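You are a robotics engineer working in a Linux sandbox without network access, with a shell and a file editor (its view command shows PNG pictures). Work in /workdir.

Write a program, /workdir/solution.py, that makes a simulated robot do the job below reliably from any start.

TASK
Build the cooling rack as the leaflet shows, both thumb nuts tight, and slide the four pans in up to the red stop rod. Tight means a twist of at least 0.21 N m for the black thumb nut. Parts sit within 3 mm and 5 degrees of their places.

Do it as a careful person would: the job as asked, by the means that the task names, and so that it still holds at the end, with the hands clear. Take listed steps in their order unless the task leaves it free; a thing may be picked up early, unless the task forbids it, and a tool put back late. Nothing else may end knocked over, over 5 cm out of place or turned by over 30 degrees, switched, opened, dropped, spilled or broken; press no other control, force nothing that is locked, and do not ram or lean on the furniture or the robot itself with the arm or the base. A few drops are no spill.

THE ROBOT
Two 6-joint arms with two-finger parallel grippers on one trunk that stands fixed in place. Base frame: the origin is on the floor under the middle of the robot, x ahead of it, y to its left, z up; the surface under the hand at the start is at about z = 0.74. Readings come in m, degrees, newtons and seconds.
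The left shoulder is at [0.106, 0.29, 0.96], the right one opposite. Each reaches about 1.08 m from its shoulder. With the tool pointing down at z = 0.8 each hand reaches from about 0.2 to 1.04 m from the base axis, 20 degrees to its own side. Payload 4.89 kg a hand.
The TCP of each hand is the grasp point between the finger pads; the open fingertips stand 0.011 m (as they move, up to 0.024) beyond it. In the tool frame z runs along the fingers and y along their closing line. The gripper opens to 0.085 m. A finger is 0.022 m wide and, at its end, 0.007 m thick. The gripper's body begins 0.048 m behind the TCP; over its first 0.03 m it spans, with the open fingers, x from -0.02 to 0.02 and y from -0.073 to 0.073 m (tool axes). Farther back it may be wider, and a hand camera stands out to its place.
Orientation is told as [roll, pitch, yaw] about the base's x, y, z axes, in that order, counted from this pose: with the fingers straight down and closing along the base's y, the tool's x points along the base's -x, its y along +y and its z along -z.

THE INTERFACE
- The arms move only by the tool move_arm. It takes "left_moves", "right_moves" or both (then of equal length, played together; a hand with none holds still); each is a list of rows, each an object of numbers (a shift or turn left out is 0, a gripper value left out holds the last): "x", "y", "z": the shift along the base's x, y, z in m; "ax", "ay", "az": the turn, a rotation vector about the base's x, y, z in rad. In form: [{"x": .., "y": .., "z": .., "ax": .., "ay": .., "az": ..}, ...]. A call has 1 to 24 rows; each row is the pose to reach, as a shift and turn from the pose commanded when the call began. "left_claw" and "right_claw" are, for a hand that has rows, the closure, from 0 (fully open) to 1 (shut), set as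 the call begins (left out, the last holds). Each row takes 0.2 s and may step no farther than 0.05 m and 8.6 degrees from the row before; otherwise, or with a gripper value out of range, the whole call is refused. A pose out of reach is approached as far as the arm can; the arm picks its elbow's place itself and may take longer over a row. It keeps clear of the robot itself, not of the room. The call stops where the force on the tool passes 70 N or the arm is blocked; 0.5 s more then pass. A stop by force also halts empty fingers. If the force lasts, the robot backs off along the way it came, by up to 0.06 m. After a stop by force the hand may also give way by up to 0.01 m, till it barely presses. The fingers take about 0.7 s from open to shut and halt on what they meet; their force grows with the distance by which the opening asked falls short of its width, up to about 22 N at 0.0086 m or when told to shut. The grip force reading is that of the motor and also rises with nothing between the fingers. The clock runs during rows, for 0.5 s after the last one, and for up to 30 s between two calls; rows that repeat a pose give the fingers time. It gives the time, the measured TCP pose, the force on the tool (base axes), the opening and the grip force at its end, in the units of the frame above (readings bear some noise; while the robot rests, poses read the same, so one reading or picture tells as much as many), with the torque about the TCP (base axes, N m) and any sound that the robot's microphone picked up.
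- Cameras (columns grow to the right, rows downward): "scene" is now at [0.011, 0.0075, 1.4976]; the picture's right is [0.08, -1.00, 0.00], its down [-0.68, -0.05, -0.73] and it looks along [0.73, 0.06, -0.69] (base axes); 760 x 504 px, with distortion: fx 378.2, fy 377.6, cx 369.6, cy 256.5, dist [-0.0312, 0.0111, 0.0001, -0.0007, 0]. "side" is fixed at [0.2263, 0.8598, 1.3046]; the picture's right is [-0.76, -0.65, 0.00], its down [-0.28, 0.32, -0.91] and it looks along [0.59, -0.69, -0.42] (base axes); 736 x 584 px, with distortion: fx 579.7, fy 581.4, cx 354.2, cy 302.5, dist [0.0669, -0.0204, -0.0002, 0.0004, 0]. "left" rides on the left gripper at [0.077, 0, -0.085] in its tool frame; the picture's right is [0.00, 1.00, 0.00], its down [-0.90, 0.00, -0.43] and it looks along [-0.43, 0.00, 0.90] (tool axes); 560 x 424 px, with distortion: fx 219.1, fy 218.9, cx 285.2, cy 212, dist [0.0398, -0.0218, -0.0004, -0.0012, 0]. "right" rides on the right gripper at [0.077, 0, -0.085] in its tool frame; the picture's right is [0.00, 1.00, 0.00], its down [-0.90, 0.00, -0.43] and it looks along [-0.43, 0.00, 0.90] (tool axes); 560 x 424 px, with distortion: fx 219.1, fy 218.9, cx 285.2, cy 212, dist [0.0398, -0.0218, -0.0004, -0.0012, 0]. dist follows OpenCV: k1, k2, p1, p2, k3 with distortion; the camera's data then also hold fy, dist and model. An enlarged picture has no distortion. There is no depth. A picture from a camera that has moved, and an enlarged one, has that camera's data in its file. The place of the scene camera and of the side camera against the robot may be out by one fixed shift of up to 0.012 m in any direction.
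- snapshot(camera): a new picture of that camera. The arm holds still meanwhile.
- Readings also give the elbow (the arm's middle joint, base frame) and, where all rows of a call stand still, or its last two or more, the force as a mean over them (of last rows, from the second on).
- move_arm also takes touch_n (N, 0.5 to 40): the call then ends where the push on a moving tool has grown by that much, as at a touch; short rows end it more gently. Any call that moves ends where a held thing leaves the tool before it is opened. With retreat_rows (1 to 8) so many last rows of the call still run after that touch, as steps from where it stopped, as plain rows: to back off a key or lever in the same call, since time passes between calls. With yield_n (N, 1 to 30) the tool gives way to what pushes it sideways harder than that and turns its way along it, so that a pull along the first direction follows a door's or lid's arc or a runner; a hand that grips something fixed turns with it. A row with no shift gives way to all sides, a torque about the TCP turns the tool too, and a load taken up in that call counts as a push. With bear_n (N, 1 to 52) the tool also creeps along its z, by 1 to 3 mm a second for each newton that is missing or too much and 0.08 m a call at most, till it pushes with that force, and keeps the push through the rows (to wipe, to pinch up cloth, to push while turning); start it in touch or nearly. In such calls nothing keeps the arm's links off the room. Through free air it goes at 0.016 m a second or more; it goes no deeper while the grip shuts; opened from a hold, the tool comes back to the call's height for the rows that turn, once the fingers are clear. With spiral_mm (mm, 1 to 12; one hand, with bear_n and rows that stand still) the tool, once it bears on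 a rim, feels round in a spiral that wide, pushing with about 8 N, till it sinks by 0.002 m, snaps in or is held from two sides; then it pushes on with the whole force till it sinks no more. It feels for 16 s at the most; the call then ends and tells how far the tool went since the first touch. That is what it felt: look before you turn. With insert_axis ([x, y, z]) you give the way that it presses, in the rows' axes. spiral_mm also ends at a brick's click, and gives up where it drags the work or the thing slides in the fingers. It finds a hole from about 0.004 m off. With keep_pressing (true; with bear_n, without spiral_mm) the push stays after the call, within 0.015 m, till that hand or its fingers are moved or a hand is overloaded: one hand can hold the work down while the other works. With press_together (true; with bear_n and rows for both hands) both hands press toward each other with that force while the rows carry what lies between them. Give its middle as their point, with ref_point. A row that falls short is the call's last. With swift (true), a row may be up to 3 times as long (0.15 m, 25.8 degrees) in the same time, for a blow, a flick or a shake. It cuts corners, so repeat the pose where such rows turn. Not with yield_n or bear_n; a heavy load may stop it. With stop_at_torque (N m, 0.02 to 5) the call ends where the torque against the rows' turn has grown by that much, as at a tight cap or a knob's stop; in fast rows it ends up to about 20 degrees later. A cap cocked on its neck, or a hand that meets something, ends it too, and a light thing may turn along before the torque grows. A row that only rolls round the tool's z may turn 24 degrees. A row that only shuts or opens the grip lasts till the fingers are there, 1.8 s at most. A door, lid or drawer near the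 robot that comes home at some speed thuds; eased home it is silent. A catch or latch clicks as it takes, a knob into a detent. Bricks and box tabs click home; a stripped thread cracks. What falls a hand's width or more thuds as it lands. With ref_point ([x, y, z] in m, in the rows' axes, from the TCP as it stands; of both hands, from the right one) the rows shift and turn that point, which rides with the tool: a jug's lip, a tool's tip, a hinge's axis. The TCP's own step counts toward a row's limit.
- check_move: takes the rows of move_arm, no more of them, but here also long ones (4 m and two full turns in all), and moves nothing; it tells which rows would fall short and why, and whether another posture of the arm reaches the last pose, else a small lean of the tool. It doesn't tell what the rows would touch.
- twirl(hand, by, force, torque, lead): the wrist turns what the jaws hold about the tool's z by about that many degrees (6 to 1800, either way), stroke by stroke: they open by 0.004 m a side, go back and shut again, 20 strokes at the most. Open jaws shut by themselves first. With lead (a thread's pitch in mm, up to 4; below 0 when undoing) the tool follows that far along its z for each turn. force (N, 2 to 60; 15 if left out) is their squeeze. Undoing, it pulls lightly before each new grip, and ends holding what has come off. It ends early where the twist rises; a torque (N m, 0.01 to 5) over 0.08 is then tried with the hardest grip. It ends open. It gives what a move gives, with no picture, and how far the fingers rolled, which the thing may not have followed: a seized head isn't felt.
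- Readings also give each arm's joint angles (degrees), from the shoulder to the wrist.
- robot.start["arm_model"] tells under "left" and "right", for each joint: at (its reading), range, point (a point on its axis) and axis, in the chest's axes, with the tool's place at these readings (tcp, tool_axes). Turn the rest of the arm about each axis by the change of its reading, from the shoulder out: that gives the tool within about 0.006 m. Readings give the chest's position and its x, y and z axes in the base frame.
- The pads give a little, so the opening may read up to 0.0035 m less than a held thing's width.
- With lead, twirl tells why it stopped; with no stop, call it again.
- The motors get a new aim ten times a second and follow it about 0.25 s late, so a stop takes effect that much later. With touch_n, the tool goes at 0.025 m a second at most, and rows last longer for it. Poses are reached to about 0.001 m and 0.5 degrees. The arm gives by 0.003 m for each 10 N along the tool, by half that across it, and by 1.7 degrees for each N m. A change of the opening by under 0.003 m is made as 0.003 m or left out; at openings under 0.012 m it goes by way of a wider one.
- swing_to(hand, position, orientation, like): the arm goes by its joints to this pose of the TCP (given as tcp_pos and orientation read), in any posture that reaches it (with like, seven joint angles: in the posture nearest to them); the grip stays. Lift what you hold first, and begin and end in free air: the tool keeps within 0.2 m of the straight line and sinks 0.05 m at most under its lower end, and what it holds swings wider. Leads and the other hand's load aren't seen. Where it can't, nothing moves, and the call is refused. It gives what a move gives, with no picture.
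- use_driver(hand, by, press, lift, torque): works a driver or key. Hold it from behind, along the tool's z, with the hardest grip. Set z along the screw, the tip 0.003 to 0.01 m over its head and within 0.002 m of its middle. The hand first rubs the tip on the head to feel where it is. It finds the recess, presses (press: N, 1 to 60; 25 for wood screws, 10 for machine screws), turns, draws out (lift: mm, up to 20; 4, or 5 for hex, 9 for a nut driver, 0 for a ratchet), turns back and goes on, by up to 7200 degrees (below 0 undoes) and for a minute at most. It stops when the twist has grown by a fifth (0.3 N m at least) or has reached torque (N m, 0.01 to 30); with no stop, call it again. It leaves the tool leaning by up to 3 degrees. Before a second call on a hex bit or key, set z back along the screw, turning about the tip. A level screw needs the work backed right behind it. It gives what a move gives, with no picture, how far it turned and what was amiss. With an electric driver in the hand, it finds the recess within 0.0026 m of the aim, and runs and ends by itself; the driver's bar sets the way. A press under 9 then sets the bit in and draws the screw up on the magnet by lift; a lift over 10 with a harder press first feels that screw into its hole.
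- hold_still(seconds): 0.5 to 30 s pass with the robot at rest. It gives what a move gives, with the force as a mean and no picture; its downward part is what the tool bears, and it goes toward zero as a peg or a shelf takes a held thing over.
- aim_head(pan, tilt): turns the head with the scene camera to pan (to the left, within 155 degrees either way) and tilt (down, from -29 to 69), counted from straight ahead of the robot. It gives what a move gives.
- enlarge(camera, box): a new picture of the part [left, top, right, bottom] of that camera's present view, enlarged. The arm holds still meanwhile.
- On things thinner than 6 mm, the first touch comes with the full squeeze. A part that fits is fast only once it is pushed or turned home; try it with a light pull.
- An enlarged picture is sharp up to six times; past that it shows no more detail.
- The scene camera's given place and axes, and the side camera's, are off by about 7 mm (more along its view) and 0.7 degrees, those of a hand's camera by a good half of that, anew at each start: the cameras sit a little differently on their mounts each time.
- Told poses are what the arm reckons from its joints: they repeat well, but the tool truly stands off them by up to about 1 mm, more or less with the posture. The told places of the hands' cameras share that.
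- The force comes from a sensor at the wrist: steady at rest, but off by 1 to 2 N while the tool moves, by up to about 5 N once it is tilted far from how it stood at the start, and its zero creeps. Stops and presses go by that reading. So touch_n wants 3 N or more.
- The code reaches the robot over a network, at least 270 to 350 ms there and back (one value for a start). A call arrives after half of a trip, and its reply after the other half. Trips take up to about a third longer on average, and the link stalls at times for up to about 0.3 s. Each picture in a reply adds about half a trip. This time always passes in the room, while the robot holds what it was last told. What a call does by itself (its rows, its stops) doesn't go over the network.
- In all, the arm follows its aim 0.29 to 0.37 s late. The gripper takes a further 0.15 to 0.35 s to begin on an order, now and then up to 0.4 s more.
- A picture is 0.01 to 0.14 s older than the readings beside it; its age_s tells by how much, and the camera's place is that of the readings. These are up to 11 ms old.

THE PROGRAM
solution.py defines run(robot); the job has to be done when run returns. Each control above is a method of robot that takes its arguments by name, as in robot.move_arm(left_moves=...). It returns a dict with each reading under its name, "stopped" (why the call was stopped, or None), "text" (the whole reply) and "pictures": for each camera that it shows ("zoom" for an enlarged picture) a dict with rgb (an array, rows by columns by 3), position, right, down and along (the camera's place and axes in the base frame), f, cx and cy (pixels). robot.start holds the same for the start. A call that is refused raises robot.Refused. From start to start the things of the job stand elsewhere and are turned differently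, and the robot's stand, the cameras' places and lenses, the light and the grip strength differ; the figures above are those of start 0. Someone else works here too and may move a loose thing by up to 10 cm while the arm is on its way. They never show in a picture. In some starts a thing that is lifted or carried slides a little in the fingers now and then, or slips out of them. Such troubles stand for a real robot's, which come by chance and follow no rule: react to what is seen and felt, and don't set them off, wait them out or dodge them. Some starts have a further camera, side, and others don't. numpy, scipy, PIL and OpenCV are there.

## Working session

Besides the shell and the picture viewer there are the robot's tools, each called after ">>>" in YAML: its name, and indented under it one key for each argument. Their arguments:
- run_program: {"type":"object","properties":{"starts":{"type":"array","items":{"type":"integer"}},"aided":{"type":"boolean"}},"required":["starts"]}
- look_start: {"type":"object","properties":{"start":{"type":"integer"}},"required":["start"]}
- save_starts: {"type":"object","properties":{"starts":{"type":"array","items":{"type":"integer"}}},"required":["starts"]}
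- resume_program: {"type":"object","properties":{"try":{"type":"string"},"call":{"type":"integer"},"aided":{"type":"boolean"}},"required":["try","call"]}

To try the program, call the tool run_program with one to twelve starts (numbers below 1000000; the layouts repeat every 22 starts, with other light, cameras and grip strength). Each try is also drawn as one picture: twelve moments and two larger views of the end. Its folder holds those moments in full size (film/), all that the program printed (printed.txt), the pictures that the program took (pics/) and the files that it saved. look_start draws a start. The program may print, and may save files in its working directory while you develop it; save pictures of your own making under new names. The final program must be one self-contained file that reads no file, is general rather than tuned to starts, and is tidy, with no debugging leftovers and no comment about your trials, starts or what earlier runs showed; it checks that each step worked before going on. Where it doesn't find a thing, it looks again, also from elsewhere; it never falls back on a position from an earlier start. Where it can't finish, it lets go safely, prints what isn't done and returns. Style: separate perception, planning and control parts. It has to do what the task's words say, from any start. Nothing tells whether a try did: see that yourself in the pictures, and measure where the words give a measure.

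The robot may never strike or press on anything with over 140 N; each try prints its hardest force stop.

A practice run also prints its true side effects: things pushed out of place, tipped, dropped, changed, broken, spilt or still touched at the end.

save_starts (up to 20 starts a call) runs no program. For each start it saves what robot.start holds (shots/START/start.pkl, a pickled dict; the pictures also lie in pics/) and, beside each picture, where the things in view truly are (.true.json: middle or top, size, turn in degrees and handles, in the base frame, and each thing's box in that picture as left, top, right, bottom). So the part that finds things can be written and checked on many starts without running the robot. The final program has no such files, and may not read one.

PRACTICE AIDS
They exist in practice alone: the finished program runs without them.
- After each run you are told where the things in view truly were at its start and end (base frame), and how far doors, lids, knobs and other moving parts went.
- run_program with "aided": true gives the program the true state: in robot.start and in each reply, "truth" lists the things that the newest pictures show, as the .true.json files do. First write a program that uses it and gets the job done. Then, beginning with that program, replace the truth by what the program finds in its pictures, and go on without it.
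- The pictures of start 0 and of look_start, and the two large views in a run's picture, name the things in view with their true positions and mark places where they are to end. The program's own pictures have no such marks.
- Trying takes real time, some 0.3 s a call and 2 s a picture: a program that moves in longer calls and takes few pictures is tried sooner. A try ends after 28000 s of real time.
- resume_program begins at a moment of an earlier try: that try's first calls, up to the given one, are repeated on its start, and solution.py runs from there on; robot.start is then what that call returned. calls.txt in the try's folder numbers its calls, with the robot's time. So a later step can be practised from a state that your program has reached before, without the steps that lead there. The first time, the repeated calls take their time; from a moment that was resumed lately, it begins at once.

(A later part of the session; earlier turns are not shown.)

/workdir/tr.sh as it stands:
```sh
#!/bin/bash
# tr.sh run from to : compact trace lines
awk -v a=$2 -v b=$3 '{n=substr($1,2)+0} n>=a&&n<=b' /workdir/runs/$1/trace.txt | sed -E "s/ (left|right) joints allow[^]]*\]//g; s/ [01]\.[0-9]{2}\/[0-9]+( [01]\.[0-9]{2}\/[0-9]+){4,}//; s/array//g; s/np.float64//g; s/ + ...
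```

View /workdir/runs/024_start70/film.png

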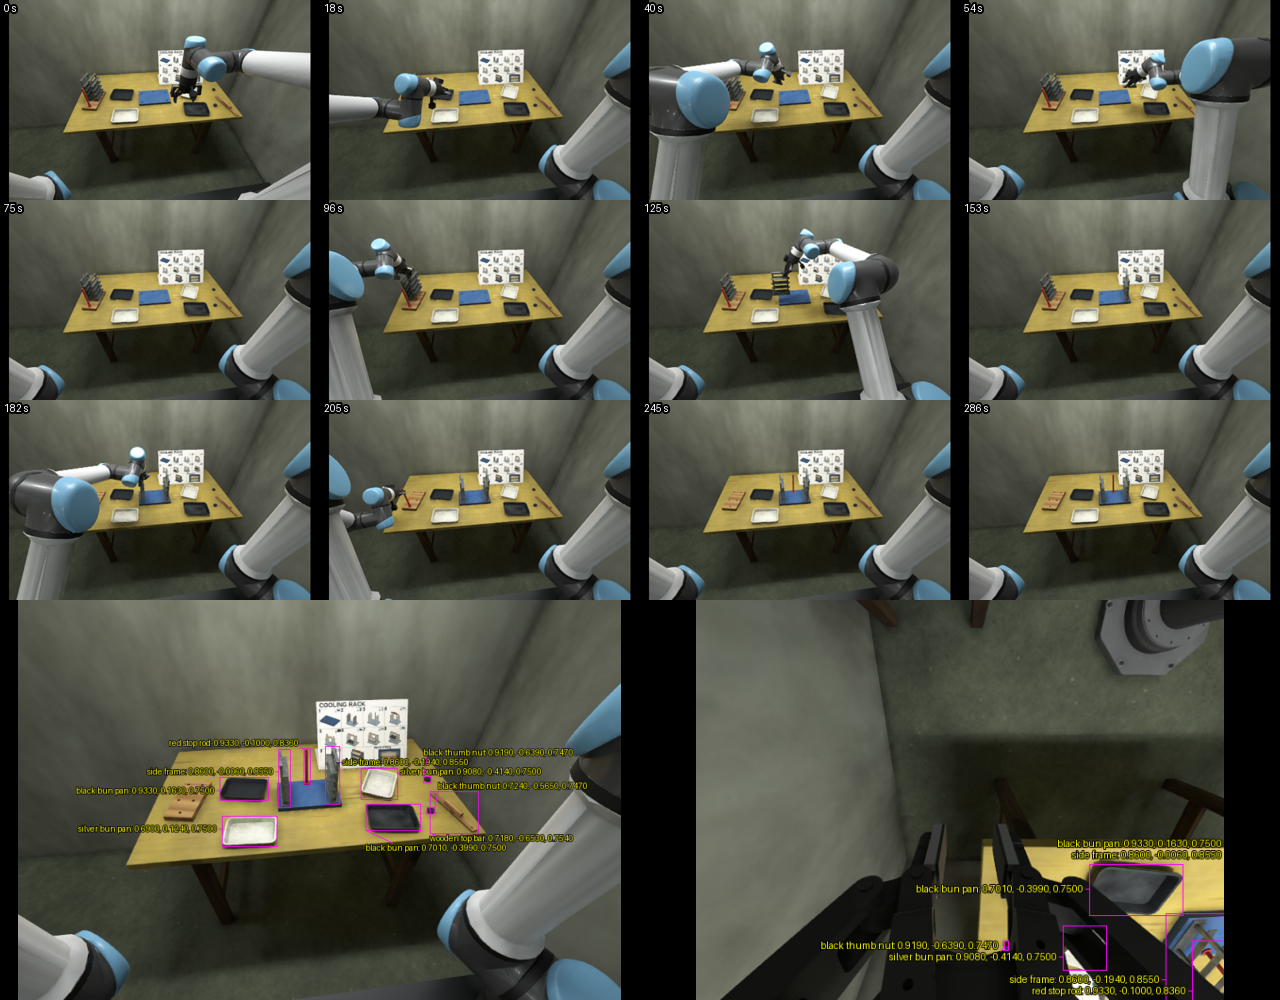

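```bash
cd /workdir; cp -r src keep/src024; ./tr.sh 024_start70 100 108 . 260; cat src/05*.py
```

```text
[100 235s] mv l 1 [0.931 -0.1008 0.8882] [0.2 -55.3 -0.3] F [1.9 1.1 1.5] M [-0.1 0.4 -0.12] w 0.0301 0.1
[101 237s] mv l 6 [0.8812 -0.1006 0.919] [0.3 -54.9 -0.4] F [2.2 0.9 0.8] M [-0.07 0.35 -0.1] w 0.0301 0.0
[102 237s] rack_in [-0.7 -0.5 -0.1 0. 0. -0.1] 0.78/784 0.78/799
[102 237s] misfit (rod ([ 0.  -0.3 -0.  0.1 0.  0.1])) 0.98/137 0.78/784 0.78/799
[102 237s] ## The stop rod is in place.
[102 237s] ===== top bar
[103 241s] mv l 14 [0.678 0.261 0.9997] [0.0 -31.9 -0.5] F [0.8 0.5 0.5] M [-0.05 0.17 -0.04] w 0.0301 0.0
[104 245s] mv l 13 [0.3997 0.7599 0.9995] [0.1 -0.1 -0.2] F [-0.2 -0.1 0.5] M [0.03 -0.02 0.0] w 0.0301 0.1
[106 245s] survey le[1123 -383 874] ba[869 -99 749] ho[882 385 754] ba[ 724 -671 739] nu[ 918 -644 746] nu[947 13 746] pa[ 695 -401 752] pa[681 125 757] pa[931 166 752] pa[ 902 -414 754]
[106 245s] next_leg None 
[106 245s] install raised [0.75/1671 0.94/184 0.89/216 0.95/114 0.93/27 0.92/373 0.95/375 0.78/371 0.91/383]
[106 245s] ## Trying again: no way was found to bring the bar to its place.
[106 245s] ===== top bar
[108 245s] survey le[1123 -383 874] ba[869 -99 749] ho[882 385 754] ba[ 724 -671 739] nu[ 918 -644 746] nu[947 13 746] pa[ 695 -401 752] pa[681 125 757] pa[931 166 752] pa[ 902 -414 754]
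[108 245s] next_leg None 
[108 245s] install raised [0.75/1671 0.95/184 0.88/216 0.95/114 0.89/27 0.92/373 0.96/375 0.75/371 0.91/383]
[108 245s] ## Trying again: no way was found to bring the bar to its place.
[108 245s] ===== top bar
# ======================================================================================
# Planning: grasps, the legs by which a part gets to its seat, and clear routes
# ======================================================================================

# The tool's pose in the part's axes, the part's width there, and the opening to come with.
Grasp = namedtuple("Grasp", "pose width opening cost")
# A pose at which a part is taken or left. Free travel begins or ends at that pose shifted by `entry`.
Station = namedtuple("Station", "kind pose entry cost")
# One hand at a station, with the grasp of that index; `twin` is the part's symmetry that it makes use of.
Stance = namedtuple("Stance", "cost hand index grasp twin station")
# One carry, with the stance of the hand that takes over if it ends in the air.
Leg = namedtuple("Leg", "pick put taker")
# A part in a hand, taken from the pose `origin`. In the tool's axes, `grip` is the part's pose and `bias` is by
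# how much the hand's camera misjudges it.
Hold = namedtuple("Hold", "hand part grip grasp origin bias", defaults=[None, None])
# A way to turn a nut: by one hand, from the first heading down to the last.
Stroke = namedtuple("Stroke", "hand grasp first last")

STAND_OFF = 0.06
FINGER_HALF = 0.011
PAN_WALL_LEAN, PAN_FLOAT = 22.6, 0.007


def pinch(tip, heading, lean, roll, width, play, cost=0.0, axes=np.eye(4)):
    """The grasp whose fingertips end at `tip`."""
    return Grasp(axes @ tool_pose(tip, heading, lean, roll) @ shift(z=-tip_reach(width)), width, width + play, cost)


def corner_drop(lean):
    """How far the corner of a leaning finger reaches below the middle of its tip."""
    return FINGER_HALF * abs(math.sin(math.radians(lean)))


def frame_grasps():
    """By the top rail near either end; a lying frame also across two ledges, from either face."""
    grasps = [Grasp(tool_pose((x, 0, 0.1735), heading, lean), 0.012, 0.03, abs(lean - 30) / 30)
              for x, heading in ((-0.035, 0), (0.035, 180)) for lean in (15, 30, 45)]
    for lean, heading in itertools.product((0, 25), (0, 180)):
        for angle, z, depth, width in ((90, 0.0858, 0.007, 0.0405), (-90, 0.0918, -0.02, 0.0525)):
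            tip = (0, 0, depth + corner_drop(lean))
            grasps.append(pinch(tip, heading, lean, 0, width, 0.014, 3, shift(z=z) @ turn(X, angle)))
    return grasps


def rod_grasps():
    """Deep in the fingers and well below the top; a lying rod with the fingertips."""
    grasps = [Grasp(tool_pose((0, 0, z), 0, lean), 0.012, 0.03, abs(lean - 45) / 30 + cost)
              for z, cost in ((0.13, 0), (0.15, 2)) for lean in (35, 45, 55)]
    return grasps + [pinch((0.005 - corner_drop(90 - lean), 0, z), 0, lean, roll, 0.012, 0.02, 3)
                     for z, lean in ((0.15, 60), (0.06, 90), (0.06, 115)) for roll in (0, 180)]


def bar_grasps():
    """By the handle; a bar on its side or back by whatever faces up."""
    grasps = [pinch((0, y, BAR_PLATE + 0.0025 + corner_drop(lean)), 90, lean, 0, 0.016, 0.02,
                    abs(lean - 25) / 40 - 30 * y) for y, lean in ((0, 15), (0, 30), (0, 42), (-0.025, 30))]
    for lean, heading in itertools.product((0, 25), (90, -90)):
        for angle, y, depth in ((90, -0.03, -0.011), (90, 0.03, -0.011), (180, -0.03, -0.004)):
            tip = (0, y, depth + corner_drop(lean))
            grasps.append(pinch(tip, heading, lean, 0, 0.028, 0.016, 3, shift(z=0.014) @ turn(Y, angle)))
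    return grasps


def nut_grasps():
    """Across the rim and as deep as the table allows, whichever way up the nut lies."""
    def by_corner(lean, roll, cost, rest):
        corner = (-0.005 + 0.002 * (lean > 30) if lean else -FINGER_HALF, 0, 0.002)
        tip = apply(shift(*corner) @ turn(Y, -lean), FINGER_HALF * X)
        return pinch(tip, 0, lean, roll, 2 * NUT_RADIUS, 0.012, cost, inverse(rest))

    upright, upturned, on_edge = (rest for rest, _ in RESTS["nut"])
    slight, steep = [(0, 0), (15, 0), (22, 0), (30, 0)], [(45, 0), (45, 180)]
    return ([by_corner(lean, roll, (lean / 25) ** 2, upright) for lean, roll in slight + steep]
            + [by_corner(lean, roll, 1, upturned) for lean, roll in [(0, 0), (25, 0), *steep]]
            + [pinch((0.0085, 0, 0.004), 0, 0, roll, width, 0.012, 1, inverse(on_edge))
               for roll, width in ((0, 2 * NUT_RADIUS), (180, 2 * NUT_RADIUS), (90, NUT_HEIGHT), (-90, NUT_HEIGHT))])


def pan_grasps():
    """By the middle of a long or a short wall, with the fingers sloping as the wall does."""
    return [pinch((-wall, 0, 0.007), 0, PAN_WALL_LEAN, roll, 0.004, 0.012, cost, turn(Z, yaw))
            for wall, yaw, cost in ((0.0578, 0, 0), (0.0849, 90, 1)) for roll in (90, -90)]


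GRASPS = {"frame": frame_grasps(), "rod": rod_grasps(), "bar": bar_grasps(), "nut": nut_grasps(), "pan": pan_grasps()}
TURNING_GRASPS = [pinch((0, 0, 0.0026 + corner_drop(lean)), 0, lean, 0, 2 * NUT_RADIUS, 0.012, (lean / 25) ** 2)
                  for lean in (0, 15, 22, 30)]
# Where a part that lies awkwardly can be pinched at need: a point inside it, the closing line and the width there.
PINCH_SPOTS = {"frame": [((x, 0, 0.179), line, 0.012) for x in (-0.025, 0.025) for line in (Y, Z)]
               + [((x, 0, 0.092), X, 0.01) for x in (-0.05, 0.05)],
               "rod": [((0, 0, z), Y, 0.012) for z in (0.03, 0.07, 0.11, 0.15)],
               "bar": [((0, y, 0.004), X, 0.028) for y in np.linspace(-0.1, 0.1, 9)]
               + [((0, y, 0.014), Z, BAR_TOP) for y in (-0.03, 0.03)]
               + [((x, y, 0.004), Z, BAR_PLATE) for x in (-0.007, 0.007) for y in (-0.07, 0.07)],
               "nut": [((0, 0, 0.0085), Y, 2 * NUT_RADIUS), ((0.005, 0, 0.007), Z, NUT_HEIGHT)],
               "pan": []}
TWINS = {kind: np.array([turn(Z, 360 * k / count) for k in range(count)])
         for kind, count in (("frame", 1), ("rod", 24), ("bar", 2), ("nut", 24), ("pan", 2))}
ENTRIES = {"frame": 0.055 * Z, "rod": 0.055 * Z, "bar": 0.035 * Z, "nut": 0.026 * Z, "pan": PAN_FLOAT * Z - 0.15 * X}
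# A deeply gripped part can slide a long way in the fingers, so it is carried with that much more room under it.
SAG = {kind: 0.025 * Z * (kind in HOLDER_SLOTS) for kind in GRASPS}
LIFTS = {kind: 0.035 * Z + 0.8 * SAG[kind] for kind in GRASPS}


def makeshift_grasps(kind):
    """Grasps at the pinch spots, from every side on which the part itself leaves room for the hand."""
    shape = SHAPES[kind]
    for point, line, width in PINCH_SPOTS[kind]:
        spot = make_pose(np.column_stack([np.roll(line, -1), line, np.roll(line, 1)]), point)
        balls, cost = hand_balls(width + 0.01), 4 + 40 * norm(point - shape.middle)
        for swing, roll, aside in itertools.product(range(0, 360, 15), (0, 180), (-0.007, 0, 0.007)):
            pose = spot @ turn(Y, swing) @ turn(Z, roll) @ shift(aside, 0, 0.005 - tip_reach(width))
            if np.all(shape.distance(inverse(pose), balls[:, :3], np.inf) > balls[:, 3]):
                yield Grasp(pose, width, width + 0.01, cost + 100 * abs(aside))


def stance_tool(stance, part_pose=None):
    return (stance.station.pose if part_pose is None else part_pose) @ stance.twin @ stance.grasp.pose


def backed(tool, distance=STAND_OFF):
    return tool @ shift(z=-distance)


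def look_pose(target, distance, heading, lean, roll):
    """A tool pose from which the hand's camera sees the target beside the fingers."""
    return tool_pose(target, heading, lean, roll) @ shift(*(distance * (0.12 * X - Z) - CAMERA_PLACE))


def swing_and_twist(pose):
    """Splits a pose's rotation into a swing (a level rotation vector) after a twist about z."""
    axis = np.cross(Z, pose[:3, 2])
    swing = unit(axis) * math.atan2(norm(axis), pose[2, 2])
    return swing, yaw_of(nudged(pose, np.concatenate([np.zeros(3), -swing])))


def sweep(start, goal, vias, long_way):
    """Closely spaced poses along the vias; the turning is done between the first via and the last."""
    corners = np.array([place(start), *vias, place(goal)])
    (swing, twist), (last_swing, last_twist) = swing_and_twist(start), swing_and_twist(goal)
    change = wrap(last_twist - twist)
    change -= math.copysign(360, change) * long_way
    lengths = np.linalg.norm(np.diff(corners, axis=0), axis=1) + 1e-6
    turning = lengths * ([0, *[1] * (len(vias) - 1), 0] if len(vias) > 1 else 1)
    turning /= turning.sum()
    angle = math.hypot(change, math.degrees(norm(last_swing - swing)))
    times = np.concatenate([[0], np.cumsum(np.maximum(lengths / 0.01, turning * angle / 3))])
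    ticks = np.linspace(0, times[-1], math.ceil(times[-1]) + 1)
    shares = np.interp(ticks, times, np.concatenate([[0], np.cumsum(turning)]))[:, None]
    poses = np.tile(np.eye(4), (len(ticks), 1, 1))
    poses[:, :3, 3] = np.column_stack([np.interp(ticks, times, column) for column in corners.T])
    poses[:, :3, :3] = (Rotation.from_rotvec(swing + shares * (last_swing - swing))
                        * Rotation.from_rotvec(np.radians(twist + shares * change) * Z)).as_matrix()
    return poses


def detours(start, goal):
    """Lists of via points between two places: straight, over or in front of what is in the way, or rising late."""
    top, front = max(start[2], goal[2]), min(start[0], goal[0])
    over = {((x0, start[1], z), (x1, goal[1], z))
            for z in (min(start[2], goal[2]), top, top + 0.03, top + 0.08, top + 0.15, top + 0.24)
            for x in (front, front - 0.08, front - 0.18)
            for x0, x1 in ((x, x), (start[0], x), (x, goal[0]), (start[0], goal[0]))}
    late = {((x0, start[1], z), (x, y, z), (x, y, goal[2]))
            for radius in (0, 0.07, 0.12, 0.17) for x, y, _ in goal + radius * spokes(8)[2:7]
            for x0 in (start[0], x) for z in (start[2], start[2] + 0.015) if z < goal[2] - 0.03}
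    return [(), *sorted(over | late)]


class Planner:
    """Works out what the arms can reach without touching anything. `tools` holds the hands' present poses."""

    MARGIN = 0.015

    def __init__(self, world, arms, tools):
        self.world, self.arms, self.tools = world, arms, tools
        self.failed_grips = []

    def room(self, centres, radii, left_out):
        """For each set of balls, its distance from the table and from the things on it."""
        world = self.world
        (front, right), (_, left) = world.table_outline.min(axis=0), world.table_outline.max(axis=0)
        to_table = np.maximum(centres[..., 2] - world.table_z, front - centres[..., 0])
        to_sides = np.minimum(centres[..., 1] - right, left - centres[..., 1]) + 0.35
        to_things = np.min([shape.distance(pose, centres, radii + 2 * self.MARGIN)
                            for shape, pose in world.obstacles(*left_out)] + [to_sides], axis=0)
        return (to_table - radii).min(axis=1), (to_things - radii).min(axis=1)

    def body(self, hand, poses, opening):
        arm = self.arms[hand]
        return arm.balls(poses, arm.posture(poses).links, opening)

    def apart(self, body, other):
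        """For each pose of a body, its distance from all poses of another."""
        distances = cdist(body[0].reshape(-1, 3), other[0].reshape(-1, 3)) - np.tile(other[1], len(other[0]))
        return (distances.min(axis=1).reshape(len(body[0]), -1) - body[1]).min(axis=1)

    def clearance(self, hand, poses, opening, hold=None):
        """For each tool pose, the distance of the arm, the hand and its load from everything else."""
        other = self.body(OTHER[hand], self.tools[OTHER[hand]][None], 0.03)

        def room(*body):
            return np.min([*self.room(*body, [hold.part] if hold else []), self.apart(body, other)], axis=0)

        rooms = [room(*self.body(hand, poses, opening))]
        if hold:
            skin, sag = apply_each(poses @ hold.grip, hold.part.shape.skin), SAG[hold.part.kind]
            rooms.append(room(skin, np.zeros(skin.shape[1])))
            if sag.any():
                rooms.append(np.maximum(room(skin - sag, np.zeros(skin.shape[1])), rooms[-1] / 3))
        return np.min(rooms, axis=0)

    def reaches(self, hand, poses, ease=6):
        posture = self.arms[hand].posture(np.asarray(poses))
        least = min(ease, posture.ease[0] - 1)
        return posture.ease[-1] > ease and posture.ease.min() > least and np.all(np.abs(np.diff(posture.spin)) < 90)

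    def burden(self, corners, hold):
        """The length of a way; with a load, it counts for more the higher it runs and the nearer to the edge."""
        points = np.vstack([np.linspace(a, b, 4) for a, b in zip(corners, corners[1:])])
        risks = np.zeros(len(points))
        if hold:
            safe = max(0.09, hold.part.shape.bounds[1, 2])
            inside = np.array([self.world.from_edge(point) for point in points])
            risks = 10 * (points[:, 2] - self.world.table_z) + 5.4 * np.clip(1 - inside / safe, 0, 1.7)
        return float(np.linalg.norm(np.diff(points, axis=0), axis=1) @ (1 + (risks[1:] + risks[:-1]) / 2))

    def route(self, hand, start, goal, opening, hold=None):
        """Closely spaced tool poses from the start to the goal, or None. An upright load stays upright."""
        if not self.reaches(hand, [goal]):
            return None
        upright = hold and max(tilt_of(start @ hold.grip), tilt_of(goal @ hold.grip)) < 45
        guide = hold.grip if upright else TOOL_DOWN
        at_ends = self.clearance(hand, np.array([start, goal]), opening, hold) - 0.002
        first, last = place(start @ guide), place(goal @ guide)
        scattered = (first, last) + np.random.default_rng(0).normal((-0.05, 0, 0.05), 0.09, (120, 2, 3))
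        ways = [vias for group in (detours(first, last), scattered)
                for vias in sorted(group, key=lambda vias: self.burden([first, *vias, last], hold))]
        for vias, long_way in itertools.product(ways, (False, True)):
            poses = sweep(start @ guide, goal @ guide, vias, long_way) @ inverse(guide)
            if self.reaches(hand, poses):
                growth = 0.001 * np.arange(len(poses))
                needed = np.minimum(np.minimum(at_ends[0] + growth, at_ends[1] + growth[::-1]), self.MARGIN)
                if all(np.all(self.clearance(hand, poses[::step], opening, hold) > needed[::step]) for step in (5, 1)):
                    return poses
        return None

    def ratings(self, hand, tools, grasp, part, entries):
        """How awkward it is to come to each of the tool poses and to leave it again; infinite if it cannot be done."""
        trials = np.stack([tools, backed(tools, STAND_OFF / 3), backed(tools), tools], axis=1)
        trials[:, 3, :3, 3] += entries
        posture = self.arms[hand].posture(trials.reshape(-1, 4, 4))
        ease, spin = posture.ease.reshape(-1, 4), posture.spin.reshape(-1, 4)
        fine = np.flatnonzero((ease.min(axis=1) > 10) & (np.ptp(spin, axis=1) < 90))
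        costs = np.full(len(tools), np.inf)
        if len(fine):
            body = self.body(hand, trials[fine].reshape(-1, 4, 4), grasp.opening)
            to_table, to_things = (room.reshape(-1, 4).min(axis=1) for room in self.room(*body, [part]))
            to_things = np.minimum(to_things, self.room(*self.body(hand, tools[fine], grasp.width), [part])[1])
            cost = (grasp.cost + (np.maximum(45 - ease[fine].min(axis=1), 0) / 15) ** 2 + np.abs(spin[fine, 0]) / 300
                    + (np.maximum(0.02 - to_things, 0) / 0.01) ** 2)
            costs[fine] = np.where(np.minimum(to_table, to_things) > 0.0005, cost, np.inf)
        return costs

    def stances(self, part, grasps, stations):
        """For each station, the ways of holding the part there."""
        twins, found = TWINS[part.kind], [[] for _ in stations]
        poses = np.concatenate([station.pose @ twins for station in stations])
        entries = np.repeat([station.entry for station in stations], len(twins), axis=0)
        for hand, (index, grasp) in itertools.product(HANDS, enumerate(grasps)):
            costs = np.concatenate([self.ratings(hand, poses[k:k + 500] @ grasp.pose, grasp, part, entries[k:k + 500])
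                                    for k in range(0, len(poses), 500)]).reshape(len(stations), -1)
            for station, row, stances in zip(stations, costs, found):
                stances += [Stance(row[k], hand, index, grasp, twins[k], station)
                            for k in np.argsort(row)[:4] if np.isfinite(row[k])]
        return found

    def clear_poses(self, part, poses):
        skin = part.shape.skin
        _, to_things = self.room(apply_each(np.array(poses), skin), np.zeros(len(skin)), [part])
        return [pose for pose, room in zip(poses, to_things) if room > self.MARGIN]

    def table_stations(self, part, goal, rests):
        """Free spots on the table at which to set the part down in each of the rests, near to its way."""
        world, front, found = self.world, self.world.table_outline[:, 0].min(), []
        corners, lift = box_corners(part.shape.bounds), LIFTS[part.kind]
        for rest, yaws in rests:
            centred = shift(*-apply(rest, corners.mean(axis=0))[:2]) @ rest
            yaws = range(0, max(yaws) + 1, 45)
            step = 0.03 if len(yaws) <= 4 else 0.06
            poses = [flat_pose(x, y, world.table_z, yaw) @ centred for yaw in yaws
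                     for x in np.arange(front + 0.085, front + 0.3, step) for y in np.arange(-0.54, 0.55, step)]
            stations = [Station("table", pose, lift, 6 + 3 * gap(part.pose, pose)[0] + 2.5 * gap(pose, goal)[0])
                        for pose in self.clear_poses(part, poses)
                        if min(map(world.from_edge, apply(pose, corners))) > 0.005]
            found += sorted(stations, key=lambda station: station.cost)[:min(150, 40 * len(yaws))]
        return found

    def air_stations(self, part, tilts):
        """Poses at which the part can go from one hand to the other: best low and far from the table's edge."""
        world, stations = self.world, []
        spots = [(0.04, 0.18), (0.08, 0.18), (0.13, 0.18), (0.2, 0.175), (0.26, 0.24)]
        for (back, height), (axis, tilt) in itertools.product(spots, tilts):
            spot = (world.base.pose[0, 3] - back, 0, world.table_z + height)
            poses = [flat_pose(*spot, yaw) @ turn(axis, tilt) @ shift(*-part.shape.middle) for yaw in range(0, 360, 45)]
            cost = 7 + 5 * height + 25 * max(0.0, 0.22 - world.from_edge(spot)) + abs(tilt) / 90
            stations += [Station("air", pose, 0 * Z, cost) for pose in self.clear_poses(part, poses)]
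        return stations

    def means(self, part, start, goal, hold):
        """Ever longer lists of grasps, and of stations at which to change from one to another."""
        grasps, rests = GRASPS[part.kind], RESTS[part.kind]
        grasps = grasps + [hold.grasp._replace(pose=inverse(hold.grip))] if hold else grasps
        yield grasps, []
        if tilt_of(part.pose) < 30 and part.kind in HOLDER_SLOTS:
            yield grasps, self.air_stations(part, [(X, 0)])
        elif tilt_of(part.pose) < 30:
            yield grasps, self.table_stations(part, goal, rests[:1])
        tilts = [] if part.kind == "nut" else [(X, 0), *itertools.product((X, Y), (45, -45, 90, -90, 135))]
        stations = self.table_stations(part, goal, rests) + self.air_stations(part, tilts)
        yield grasps, stations
        if not hold:
            picks, = self.stances(part, list(makeshift_grasps(part.kind)), [start])
            extra = {pick.index: pick.grasp for pick in sorted(picks, key=itemgetter(0))}
            yield grasps + list(extra.values())[:24], stations

    def can_pass(self, giver, taker):
        if giver.station.kind == "table":
            return True
        if giver.hand == taker.hand:
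            return False
        bodies = [self.body(each.hand, np.array([stance_tool(each), backed(stance_tool(each))]), each.grasp.opening)
                  for each in (giver, taker)]
        return self.apart(*[(centres, 1.3 * radii) for centres, radii in bodies]).min() > 0.008

    def onward(self, ends, groups):
        """For each hand and grasp: the least cost of getting the part home, its next stop, and who takes over."""
        best = {}

        def offer(cost, put, taker):
            if cost < best.get((put.hand, put.index), (np.inf,))[0]:
                best[put.hand, put.index] = cost, put, taker

        for end in ends:
            offer(end.cost, end, None)
        for group in groups * 2:
            takers = sorted(((taker.cost + best[taker.hand, taker.index][0], taker) for taker in group
                             if (taker.hand, taker.index) in best), key=itemgetter(0))[:12]
            for giver, (cost, taker) in itertools.product(group, takers):
                cost += giver.cost + giver.station.cost
                if cost < best.get((giver.hand, giver.index), (np.inf,))[0] and self.can_pass(giver, taker):
                    offer(cost, giver, taker)
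        return best

    def can_carry(self, part, pick, put):
        tool, hand, grasp = stance_tool(pick), pick.hand, pick.grasp
        hold = Hold(hand, part, inverse(grasp.pose), grasp)
        return (self.route(hand, self.tools[hand], backed(tool), grasp.opening) is not None
                and self.route(hand, shift(*pick.station.entry) @ tool, shift(*put.station.entry) @ stance_tool(put),
                               grasp.width, hold) is not None)

    def way_out(self, part):
        """The shift that frees a part: upward, or to the front where it is under something."""
        skin, ways = apply(part.pose, part.shape.skin), np.array([LIFTS[part.kind], ENTRIES["pan"]])
        _, rooms = self.room(skin + ways[:, None], np.zeros(len(skin)), [part])
        return ways[np.argmax(rooms > 0.002)]

    def side_step(self, part):
        """The least level shift that gets a part out from under the rims of the pans on the table."""
        pans = [pan for pan in self.world.parts if pan.kind == "pan" and pan.seen and pan.carrier is None]
        steps = np.vstack([0 * X, 0.005 * spokes(16), 0.01 * spokes(16)])
        rising = apply(part.pose, part.shape.points) + np.linspace(0.004, PAN_HEIGHT, 9)[:, None, None] * Z
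        free = [all(pan.shape.distance(pan.pose, rising + step, 0.01).min() > 0.001 for pan in pans) for step in steps]
        return steps[np.argmax(free)]

    def resting_places(self, hold):
        """Poses at which the held part could be left, the best first: where it was taken, then on the table."""
        part = hold.part
        stations = [Station("table", hold.origin, LIFTS[part.kind], 0),
                    *self.table_stations(part, part.pose, RESTS[part.kind])]
        groups = self.stances(part, [hold.grasp._replace(pose=inverse(hold.grip))], stations)
        stances = [stance for group in groups for stance in group if stance.hand == hold.hand]
        return [stance.station.pose @ stance.twin
                for stance in sorted(stances, key=lambda stance: stance.cost + stance.station.cost)]

    def next_leg(self, part, goal, hold=None):
        """The cost of the whole way to the seat at `goal` and its first leg; None if there is no way."""
        start = Station("start", part.pose, self.way_out(part), 0)
        for grasps, stations in self.means(part, start, goal, hold):
            picks, ends = self.stances(part, grasps, [start, Station("seat", goal, ENTRIES[part.kind], 0)])
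            failures = [sum(close(stance_tool(pick), tool, 0.015, 20) for tool in self.failed_grips) for pick in picks]
            picks = [pick._replace(cost=pick.cost + 3 * count) for pick, count in zip(picks, failures)]
            best = self.onward(ends, self.stances(part, grasps, stations) if stations else [])
            if hold and (hold.hand, len(grasps) - 1) in best:
                cost, put, taker = best[hold.hand, len(grasps) - 1]
                return cost, Leg(None, put, taker)
            options = [(pick.cost + best[pick.hand, pick.index][0], Leg(pick, *best[pick.hand, pick.index][1:]))
                       for pick in picks if not hold and (pick.hand, pick.index) in best]
            for cost, leg in sorted(options, key=itemgetter(0))[:6]:
                if self.can_carry(part, leg.pick, leg.put):
                    return cost, leg
        return None

    def stroke(self, nut, pose):
        """The handiest way to turn a nut that sits at the pose; None if there is none."""
        headings, options = np.arange(-360, 361, 5), []
        for hand, grasp in itertools.product(HANDS, TURNING_GRASPS):
            tools = np.array([pose @ turn(Z, heading) @ grasp.pose for heading in headings])
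            posture = self.arms[hand].posture(shift(z=0.02) @ tools)
            _, room = self.room(*self.body(hand, tools, grasp.opening), [nut])
            runs, count = ndimage.label((posture.ease > 16) & (room > 0.0005))
            for run in (headings[runs == label + 1] for label in range(count)):
                span = min(np.ptp(run), 300 if grasp.cost == 0 else 140)
                if span >= 40:
                    stroke = Stroke(hand, grasp, run.mean() + span / 2, run.mean() - span / 2)
                    options.append((600 / span + grasp.cost, stroke))
        return min(options, key=itemgetter(0))[1] if options else None
```

```bash
cd /workdir && ./tr.sh 024_start70 0 108 'survey|fit_fallen|=====' 250 | head -60; cat src/04*.py
```

```text
[9 21s] survey le[1124 -375 900] ba[862 -91 780] ho[890 387 753] ba[ 733 -670 756] nu[ 947 -655 750] nu[ 741 -576 752] pa[ 697 -393 775] pa[682 133 779] pa[957 181 756] pa[ 935 -419 754]
[35 75s] ===== right side frame
[37 75s] survey le[1123 -383 874] ba[869 -99 749] ho[888 391 752] ba[ 724 -671 739] nu[ 918 -644 746] nu[947 13 746] pa[ 695 -401 752] pa[681 125 757] pa[934 168 750] pa[ 904 -415 752]
[63 147s] ===== left side frame
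[66 152s] survey le[1123 -383 874] ba[869 -99 749] ho[888 391 752] ba[ 724 -671 739] nu[ 918 -644 746] nu[947 13 746] pa[ 695 -401 752] pa[681 125 757] pa[931 166 752] pa[ 902 -414 754]
[82 192s] ===== stop rod
[85 199s] survey le[1123 -383 874] ba[869 -99 749] ho[884 388 753] ba[ 724 -671 739] nu[ 918 -644 746] nu[947 13 746] pa[ 695 -401 752] pa[681 125 757] pa[931 166 752] pa[ 902 -414 754]
[102 237s] ===== top bar
[106 245s] survey le[1123 -383 874] ba[869 -99 749] ho[882 385 754] ba[ 724 -671 739] nu[ 918 -644 746] nu[947 13 746] pa[ 695 -401 752] pa[681 125 757] pa[931 166 752] pa[ 902 -414 754]
[106 245s] ===== top bar
[108 245s] survey le[1123 -383 874] ba[869 -99 749] ho[882 385 754] ba[ 724 -671 739] nu[ 918 -644 746] nu[947 13 746] pa[ 695 -401 752] pa[681 125 757] pa[931 166 752] pa[ 902 -414 754]
[108 245s] ===== top bar
# ======================================================================================
# Perception, part 2: finding things on the table
# ======================================================================================

CELL = 0.003

# The ways in which a thing can rest on a level top, each with the turns to try.
RESTS = {"leaflet": [(np.eye(4), range(-30, 31, 5))],
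         "base": [(shift(z=BASE_HEIGHT), range(-60, 61, 5))],
         "holder": [(shift(z=HOLDER_HEIGHT), range(-90, 90, 6))],
         "frame": [(shift(z=0.012) @ turn(X, -92), range(0, 360, 8)),
                   (shift(z=0.0242) @ turn(X, 90), range(0, 360, 8))],
         "rod": [(shift(z=0.013) @ turn(Y, 92.4), range(0, 360, 5))],
         "bar": [(np.eye(4), range(0, 180, 5)), (shift(z=0.014) @ turn(Y, 90), range(0, 360, 5)),
                 (shift(z=BAR_TOP) @ turn(Y, 180), range(0, 180, 5))],
         "nut": [(np.eye(4), [0]), (shift(z=NUT_HEIGHT) @ turn(Y, 180), [0]),
                 (shift(z=NUT_RADIUS) @ turn(Y, 90), range(0, 360, 20))],
         "pan": [(np.eye(4), range(0, 180, 6))]}
# A part stays on its pegs only where something props it.
ON_PEGS = {"frame": [(shift(z=PEG_LENGTH), range(0, 360, 8))], "rod": [(shift(z=PEG_LENGTH), [0])]}


def level_grid(half, step):
    """Points on a level square round the origin; rows run along x and columns along y."""
    ticks = np.arange(-round(half / step), round(half / step) + 1) * step
    return ticks[:, None, None] * X + ticks[None, :, None] * Y


def colour_masks(view, table_z):
    """Sorts the pixels by colour. The table top serves as the reference, so the light's tint drops out."""
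    logs = np.log(cv2.GaussianBlur(view.rgb, (0, 0), 1.0) + 4)
    tones = np.stack([logs[..., 0] - logs[..., 1], logs[..., 2] - logs[..., 1], logs[..., 1]], axis=-1)
    pixels = view.project((0.87, 0, table_z) + level_grid(0.25, 0.005) * (1, 2.4, 1))
    columns, rows = pixels[view.shows(pixels)].astype(int).T
    samples = tones[rows, columns] if len(rows) else tones.reshape(-1, 3)
    samples = samples[samples[:, 2] >= np.percentile(samples[:, 2], 30)]
    table = np.median(samples[samples[:, 1] <= np.percentile(samples[:, 1], 60)], axis=0)
    red, blue, light = np.moveaxis(tones - table, -1, 0)
    grey = (blue > 0.33) & (red > -0.34) & (red < 0.04)
    return {"table": (np.abs(red) < 0.09) & (blue < 0.16) & (light > -0.7),
            "wood": (red + 0.25 * blue > 0.09) & (red > 0.04) & (red < 0.35) & (light > -1.3),
            "red": red > 0.45, "blue": red < -0.34, "dark": grey & (light < -0.15), "pale": grey & (light > -0.3)}


def changes(view, earlier):
    """The pixels in which a view differs from an earlier one of the same spot."""
    now, then = (np.log(cv2.GaussianBlur(each.rgb, (0, 0), 1.3) + 12) for each in (view, earlier))
    change = np.abs(now - then - np.median(now - then, axis=(0, 1))).max(axis=2)
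    changed = (change > max(0.08, 6 * np.median(change))).astype(np.uint8)
    return cv2.morphologyEx(changed, cv2.MORPH_CLOSE, cv2.getStructuringElement(cv2.MORPH_ELLIPSE, (13, 13))) > 0


def paint(canvas, polygons):
    for polygon in polygons:
        sixteenths = np.rint(np.clip(polygon, -2e3, 2e3) * 16).astype(np.int32)
        cv2.fillConvexPoly(canvas, cv2.convexHull(sixteenths), 1, shift=4)
    return canvas


def silhouette(view, shapes):
    """The pixels that the shapes, each at its pose, cover."""
    polygons = [view.project(apply(pose, hull)) for shape, pose in shapes for hull in shape.hulls]
    return paint(np.zeros(view.rgb.shape[:2], np.uint8), polygons) > 0


def table_outline(view, table_z):
    """The corners of the table top, or None if it is not in view."""
    mask = cv2.morphologyEx(colour_masks(view, table_z)["table"].astype(np.uint8), cv2.MORPH_OPEN, np.ones((3, 3)))
    count, labels, stats, _ = cv2.connectedComponentsWithStats(mask)
    if count < 2 or stats[1:, 4].max() < 3000:
        return None
    large = 1 + np.flatnonzero(stats[1:, 4] > 0.05 * stats[1:, 4].max())
    spots = view.on_level(np.argwhere(np.isin(labels, large))[:, ::-1], table_z)
    return cv2.boxPoints(cv2.minAreaRect(spots[:, :2].astype(np.float32)))


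def template(shape, pose, eye):
    """Weights for the map cells round the origin: plus where the shape covers them from the eye, minus beside it."""
    polygons = []
    for hull in shape.hulls:
        rays = apply(pose, hull) - eye
        polygons.append((eye - rays * eye[2] / rays[:, 2:])[:, 1::-1] / CELL)
    half = int(min(np.abs(np.vstack(polygons)).max(), 250)) + 7
    inside = paint(np.zeros((2 * half + 1,) * 2, np.uint8), [polygon + half for polygon in polygons])
    away = cv2.distanceTransform(1 - inside, cv2.DIST_L2, 3)
    beside = (away > 1.5) & (away < 5)
    return (inside / inside.sum() - 0.5 * beside / beside.sum()).astype(np.float32)


class Survey:
    """Brings the world up to date with some views: follows what has stayed and seeks what has not.

    `earlier` are the same views from a time when nothing was missing; `zoom` takes a closer view of some points.
    """

    def __init__(self, world, views, rough=False, earlier=(), zoom=None):
        self.world, self.views, self.earlier, self.zoom = world, views, dict(zip(views, earlier)), zoom
        self.doubts = ((0.01, 0.007, 0.008), (0.8, 0.8, 2.5)) if rough else ((0.005, 0.005, 0.002), (0.4, 0.4, 2.5))
        self.masks = {view: colour_masks(view, world.table_z) for view in views}

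    def update(self):
        """A thing that shows neither where it was nor elsewhere may be covered, so it keeps its place, unseen."""
        world = self.world
        known = [thing for thing in world.things if thing.carrier is None and thing.pose is not None]
        gone = {thing: thing.pose for thing in known if not self.stays(thing)}
        for thing in gone:
            world.lose(thing, thing.pose)
        for thing, pose in gone.items():
            found = self.seek(thing)
            world.put(thing, pose if found is None else found, seen=found is not None)
        self.seek_missing()

    def seek_missing(self):
        """The large things come first, so that what they cover is ruled out for the small ones."""
        world = self.world
        missing = [thing for thing in world.things if thing.carrier is None and not thing.seen]
        for thing in sorted(missing, key=lambda thing: -norm(np.ptp(world.whole_shape(thing).bounds, axis=0))):
            if thing.pose is None or not (self.stays(thing) and thing.seen):
                found = self.seek(thing)
                if found is not None:
                    world.put(thing, found)

    def best_view(self, shape, pose):
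        points = apply(pose, shape.points)
        return max(self.views,
                   key=lambda view: np.mean([view.shows(view.project(points), border) for border in (3, 40)]))

    def fit(self, thing, guess):
        """The fit of a thing with its riders; it counts for nothing where the colour is wrong."""
        shape, screens = self.world.whole_shape(thing), self.world.surroundings(thing)
        view = self.best_view(shape, guess)
        about = shift(*apply(guess, shape.middle))
        fit = fit_pose(view, shape, guess, freedom(guess, *self.doubts, about), screens)
        covered = silhouette(view, [(shape, fit.pose)]) & ~silhouette(view, screens)
        if self.world.riders(thing) or not covered.any() or self.masks[view][thing.colour][covered].mean() > 0.35:
            return fit
        return fit._replace(share=0.0)

    def stays(self, thing):
        fit = self.fit(thing, thing.pose)
        if fit.count < 0.15 * len(thing.shape.points):
            return True
        if fit.share >= GOOD_SHARE:
            play = (0.01, 3) if thing is self.world.base else (0.003, 1.5)
            self.world.put(thing, thing.pose if close(fit.pose, thing.pose, *play) else fit.pose)
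        return fit.share >= GOOD_SHARE

    def evidence(self, view, thing):
        """For each pixel: 1 where the thing's colour shows, -1 where another does, 0 where nothing can be told."""
        world, coloured = self.world, self.masks[view][thing.colour]
        covered = silhouette(view, world.surroundings(thing))
        others = [] if thing.colour == "red" else world.obstacles(thing, *world.riders(thing), world.base)
        doubtful = covered.copy() if view in self.earlier else silhouette(view, others)
        if thing.colour in ("dark", "wood"):
            edge = np.vstack([np.linspace(a, b, 30) for a, b in itertools.combinations(world.table_outline, 2)])
            edge = np.column_stack([edge, np.full(len(edge), world.table_z)])
            beyond = paint(np.zeros(covered.shape, np.uint8), [view.project(edge)]) == 0
            covered, doubtful = covered | beyond, doubtful | beyond
        if view in self.earlier:
            doubtful &= ~changes(view, self.earlier[view])
        return (coloured & ~doubtful).astype(np.float32) - (~coloured & ~covered)

    def matches(self, view, signs, shape, rest, yaws, z):
        """Scores and poses of the shape laid over each larger patch of its colour."""
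        middle = apply(rest, shape.middle)
        poses = [turn(Z, yaw) @ shift(*-middle[:2]) @ rest for yaw in yaws]
        _, _, stats, centres = cv2.connectedComponentsWithStats((cv2.blur(signs, (3, 3)) > 0.5).astype(np.uint8))
        for label in 1 + np.argsort(-stats[1:, 4])[:8]:
            spot = view.on_level(centres[label], z + middle[2]) - middle[2] * Z
            if self.world.from_edge(spot) < 0:
                continue
            eye = place(view.pose) - spot
            templates = [template(shape, pose, eye) for pose in poses]
            if stats[label, 4] < 0.15 * silhouette(view, [(shape, shift(*spot) @ poses[0])]).sum():
                continue
            play = int(min(0.5 * stats[label, 2:4].max() * norm(eye) / view.focal[0], 0.15) / CELL) + 3
            half = play + max(len(weights) for weights in templates) // 2
            cells = view.project(spot + level_grid(half * CELL, CELL)).astype(np.float32)
            cells = cv2.remap(signs, cells, None, cv2.INTER_LINEAR)
            for pose, weights in zip(poses, templates):
                first = half - play - len(weights) // 2
                window = cells[first:len(cells) - first, first:len(cells) - first]
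                _, score, _, (column, row) = cv2.minMaxLoc(cv2.matchTemplate(window, weights, cv2.TM_CCORR))
                yield score, shift(*spot) @ shift((row - play) * CELL, (column - play) * CELL) @ pose

    def guesses(self, thing, rests, z, count=6):
        """The likeliest poses of a thing that rests on the level z, by its colour and outline."""
        found, best = [], []
        for view in self.views:
            signs = self.evidence(view, thing)
            for rest, yaws in rests:
                found += self.matches(view, signs, thing.shape, rest, yaws, z)
        found.sort(key=lambda match: -match[0])
        for pose in [pose for score, pose in found if score > max(0.25, found[0][0] - 0.5)]:
            if len(best) < count and not any(close(pose, other, 0.02, 13) for other in best):
                best.append(pose)
        return best

    def seek(self, thing):
        """Where the thing is, or None."""
        if self.zoom and thing in self.world.parts:
            return self.seek_fallen(thing)
        if thing is self.world.holder and self.world.riders(thing):
            guesses = self.holder_guesses()
        else:
            guesses = self.guesses(thing, RESTS[thing.kind][:1], self.world.table_z)
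        fits = [self.fit(thing, guess) for guess in guesses]
        fits = [fit for fit in fits if fit.share >= GOOD_SHARE and fit.count >= 0.15 * len(thing.shape.points)]
        return max(fits, key=lambda fit: fit.share).pose if fits else None

    def seek_fallen(self, part):
        """Takes a close look at each likely spot for a part that may lie any way up and on top of other things."""
        middle = part.shape.middle
        guesses = self.guesses(part, RESTS[part.kind] + ON_PEGS.get(part.kind, []), self.world.table_z, 70)
        groups = [[hint] for hint in part.hints]
        while guesses and len(groups) < 5:
            away = [norm(apply(guess, middle) - apply(guesses[0], middle)) > 0.05 for guess in guesses]
            groups.append([guess for guess, far in zip(guesses, away) if not far][:20])
            guesses = list(itertools.compress(guesses, away))
        signs = {view: cv2.dilate(self.evidence(view, part), np.ones((5, 5))) > 0 for view in self.views}
        most, best = 0.5 if part.kind == "frame" else 0.58, None
        for group in groups:
            if most < 0.7:
                merit, pose = self.fit_fallen(self.zoom(extent(part.shape, *group)), part, group, signs)
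                most, best = (merit, pose) if merit > most else (most, best)
        return best

    def fit_fallen(self, view, part, guesses, signs):
        """The merit and the pose of the best fit: borne out by many edges and by the signs, and possible."""
        screens, middle = self.world.obstacles(part), part.shape.middle

        def rated(guess, shifts, turns):
            pose, share, count = fit_pose(view, part.shape, guess,
                                          freedom(guess, shifts, turns, shift(*apply(guess, middle))), screens)
            wide = self.best_view(part.shape, pose)
            points = apply(pose, part.shape.points)
            columns, rows = wide.project(points[wide.sees(points, screens)]).astype(int).T
            backing = min(1.0, signs[wide][rows, columns].sum() / (0.6 * len(rows) + 1))
            play = self.world.play_round(part, pose)
            possible = np.interp(play, (-0.008, -0.003, 0.005, 0.02), (0.3, 1, 1, 0.6))
            possible *= 0.6 if wrong_way_up(view, part.kind, pose, screens) else 1
            return share * count / (count + 0.08 * len(points)) * backing * possible, pose

        propped = [self.propped(part, guess, place(view.pose)) for guess in guesses]
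        guesses = guesses + [pose for pose, guess in zip(propped, guesses) if not close(pose, guess, 0.003, 2)]
        level = sorted((rated(guess, (0.005, 0.005, 0.001), (0.5, 0.5, 5)) for guess in guesses), key=itemgetter(0))
        leaning = []
        for fit in level[-8:] if level[-1][0] < 0.8 else []:
            for tilt in (12, 6, 2):
                fit = max(fit, rated(fit[1], (0.004, 0.004, 0.003), (tilt, tilt, tilt)), key=itemgetter(0))
            leaning.append(fit)
        for _, pose in sorted(leaning, key=itemgetter(0))[-3:]:
            for twin in [pose] + ([pose @ PLAIN_FACES[part.kind].flip] if part.kind in PLAIN_FACES else []):
                leaning.append(rated(self.grounded(part, twin, place(view.pose)), (0.001,) * 3, (1, 1, 1)))
        return max([level[-1], *((merit - 0.04, pose) for merit, pose in leaning)], key=itemgetter(0))

    def grounded(self, part, pose, eye):
        """The pose moved along the line of sight, away from the eye, till the part touches something."""
        ray = unit(apply(pose, part.shape.middle) - eye)
        poses = (shift(*depth * ray) @ pose for depth in np.arange(-0.04, 0.04, 0.001))
        return next((moved for moved in poses if self.world.play_round(part, moved) < 0.0003), pose)

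    def propped(self, part, pose, eye):
        """How a part that seems to lie on the table at the pose would lie on the low things that are there."""
        middle = apply(pose, part.shape.middle)
        offsets, slopes = apply(pose, part.shape.skin) - middle, level_grid(0.4, 0.02).reshape(-1, 3)
        for rise in np.arange(0, 0.04, 0.002):
            spot = middle + rise * (eye - middle) / (eye - middle)[2]
            sunk = self.world.ground(spot + offsets, part) - (spot + offsets)[:, 2]
            lifts = (sunk - slopes @ offsets.T).max(axis=1)
            if lifts.min() < 0.001:
                tilt = nudged(shift(*spot), np.concatenate([np.zeros(3), np.cross(slopes[lifts.argmin()], Z)]))
                return tilt @ shift(*-middle) @ pose
        return pose

    def holder_guesses(self):
        """The holder is mostly hidden by the frames, so it is found by the red rod that stands in it."""
        holder, rod = self.world.holder, Thing("rod", "red")

        def agreement(pose):
            view = self.best_view(holder.shape, pose)
            riders = silhouette(view, [(part.shape, pose @ part.slot) for part in self.world.riders(holder)])
            bare = silhouette(view, [(holder.shape, pose)]) & ~riders
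            masks = self.masks[view]
            return (masks["wood"][bare].sum() - masks["table"][riders | bare].sum()) / max(1, bare.sum())

        spots = self.guesses(rod, [(np.eye(4), [0])], self.world.table_z + HOLDER_HEIGHT)[:1]
        poses = [spot @ turn(Z, yaw) @ inverse(HOLDER_SLOTS["rod"][0]) for spot in spots for yaw in range(0, 360, 4)]
        return sorted(poses, key=agreement)[-5:]

    def landmark(self, thing):
        """A thing as these views show it, with the guess that it lies level on the table."""
        guess = flat_pose(*thing.pose[:2, 3], self.world.table_z, yaw_of(thing.pose)) @ RESTS[thing.kind][0][0]
        shape = self.world.whole_shape(thing)
        view = self.best_view(shape, thing.pose)
        return Landmark(shape, guess, freedom(guess, (0.1, 0.1, 0.0003), (0.02, 0.02, 10)),
                        [(view.told, inverse(view.pose) @ thing.pose)])
```

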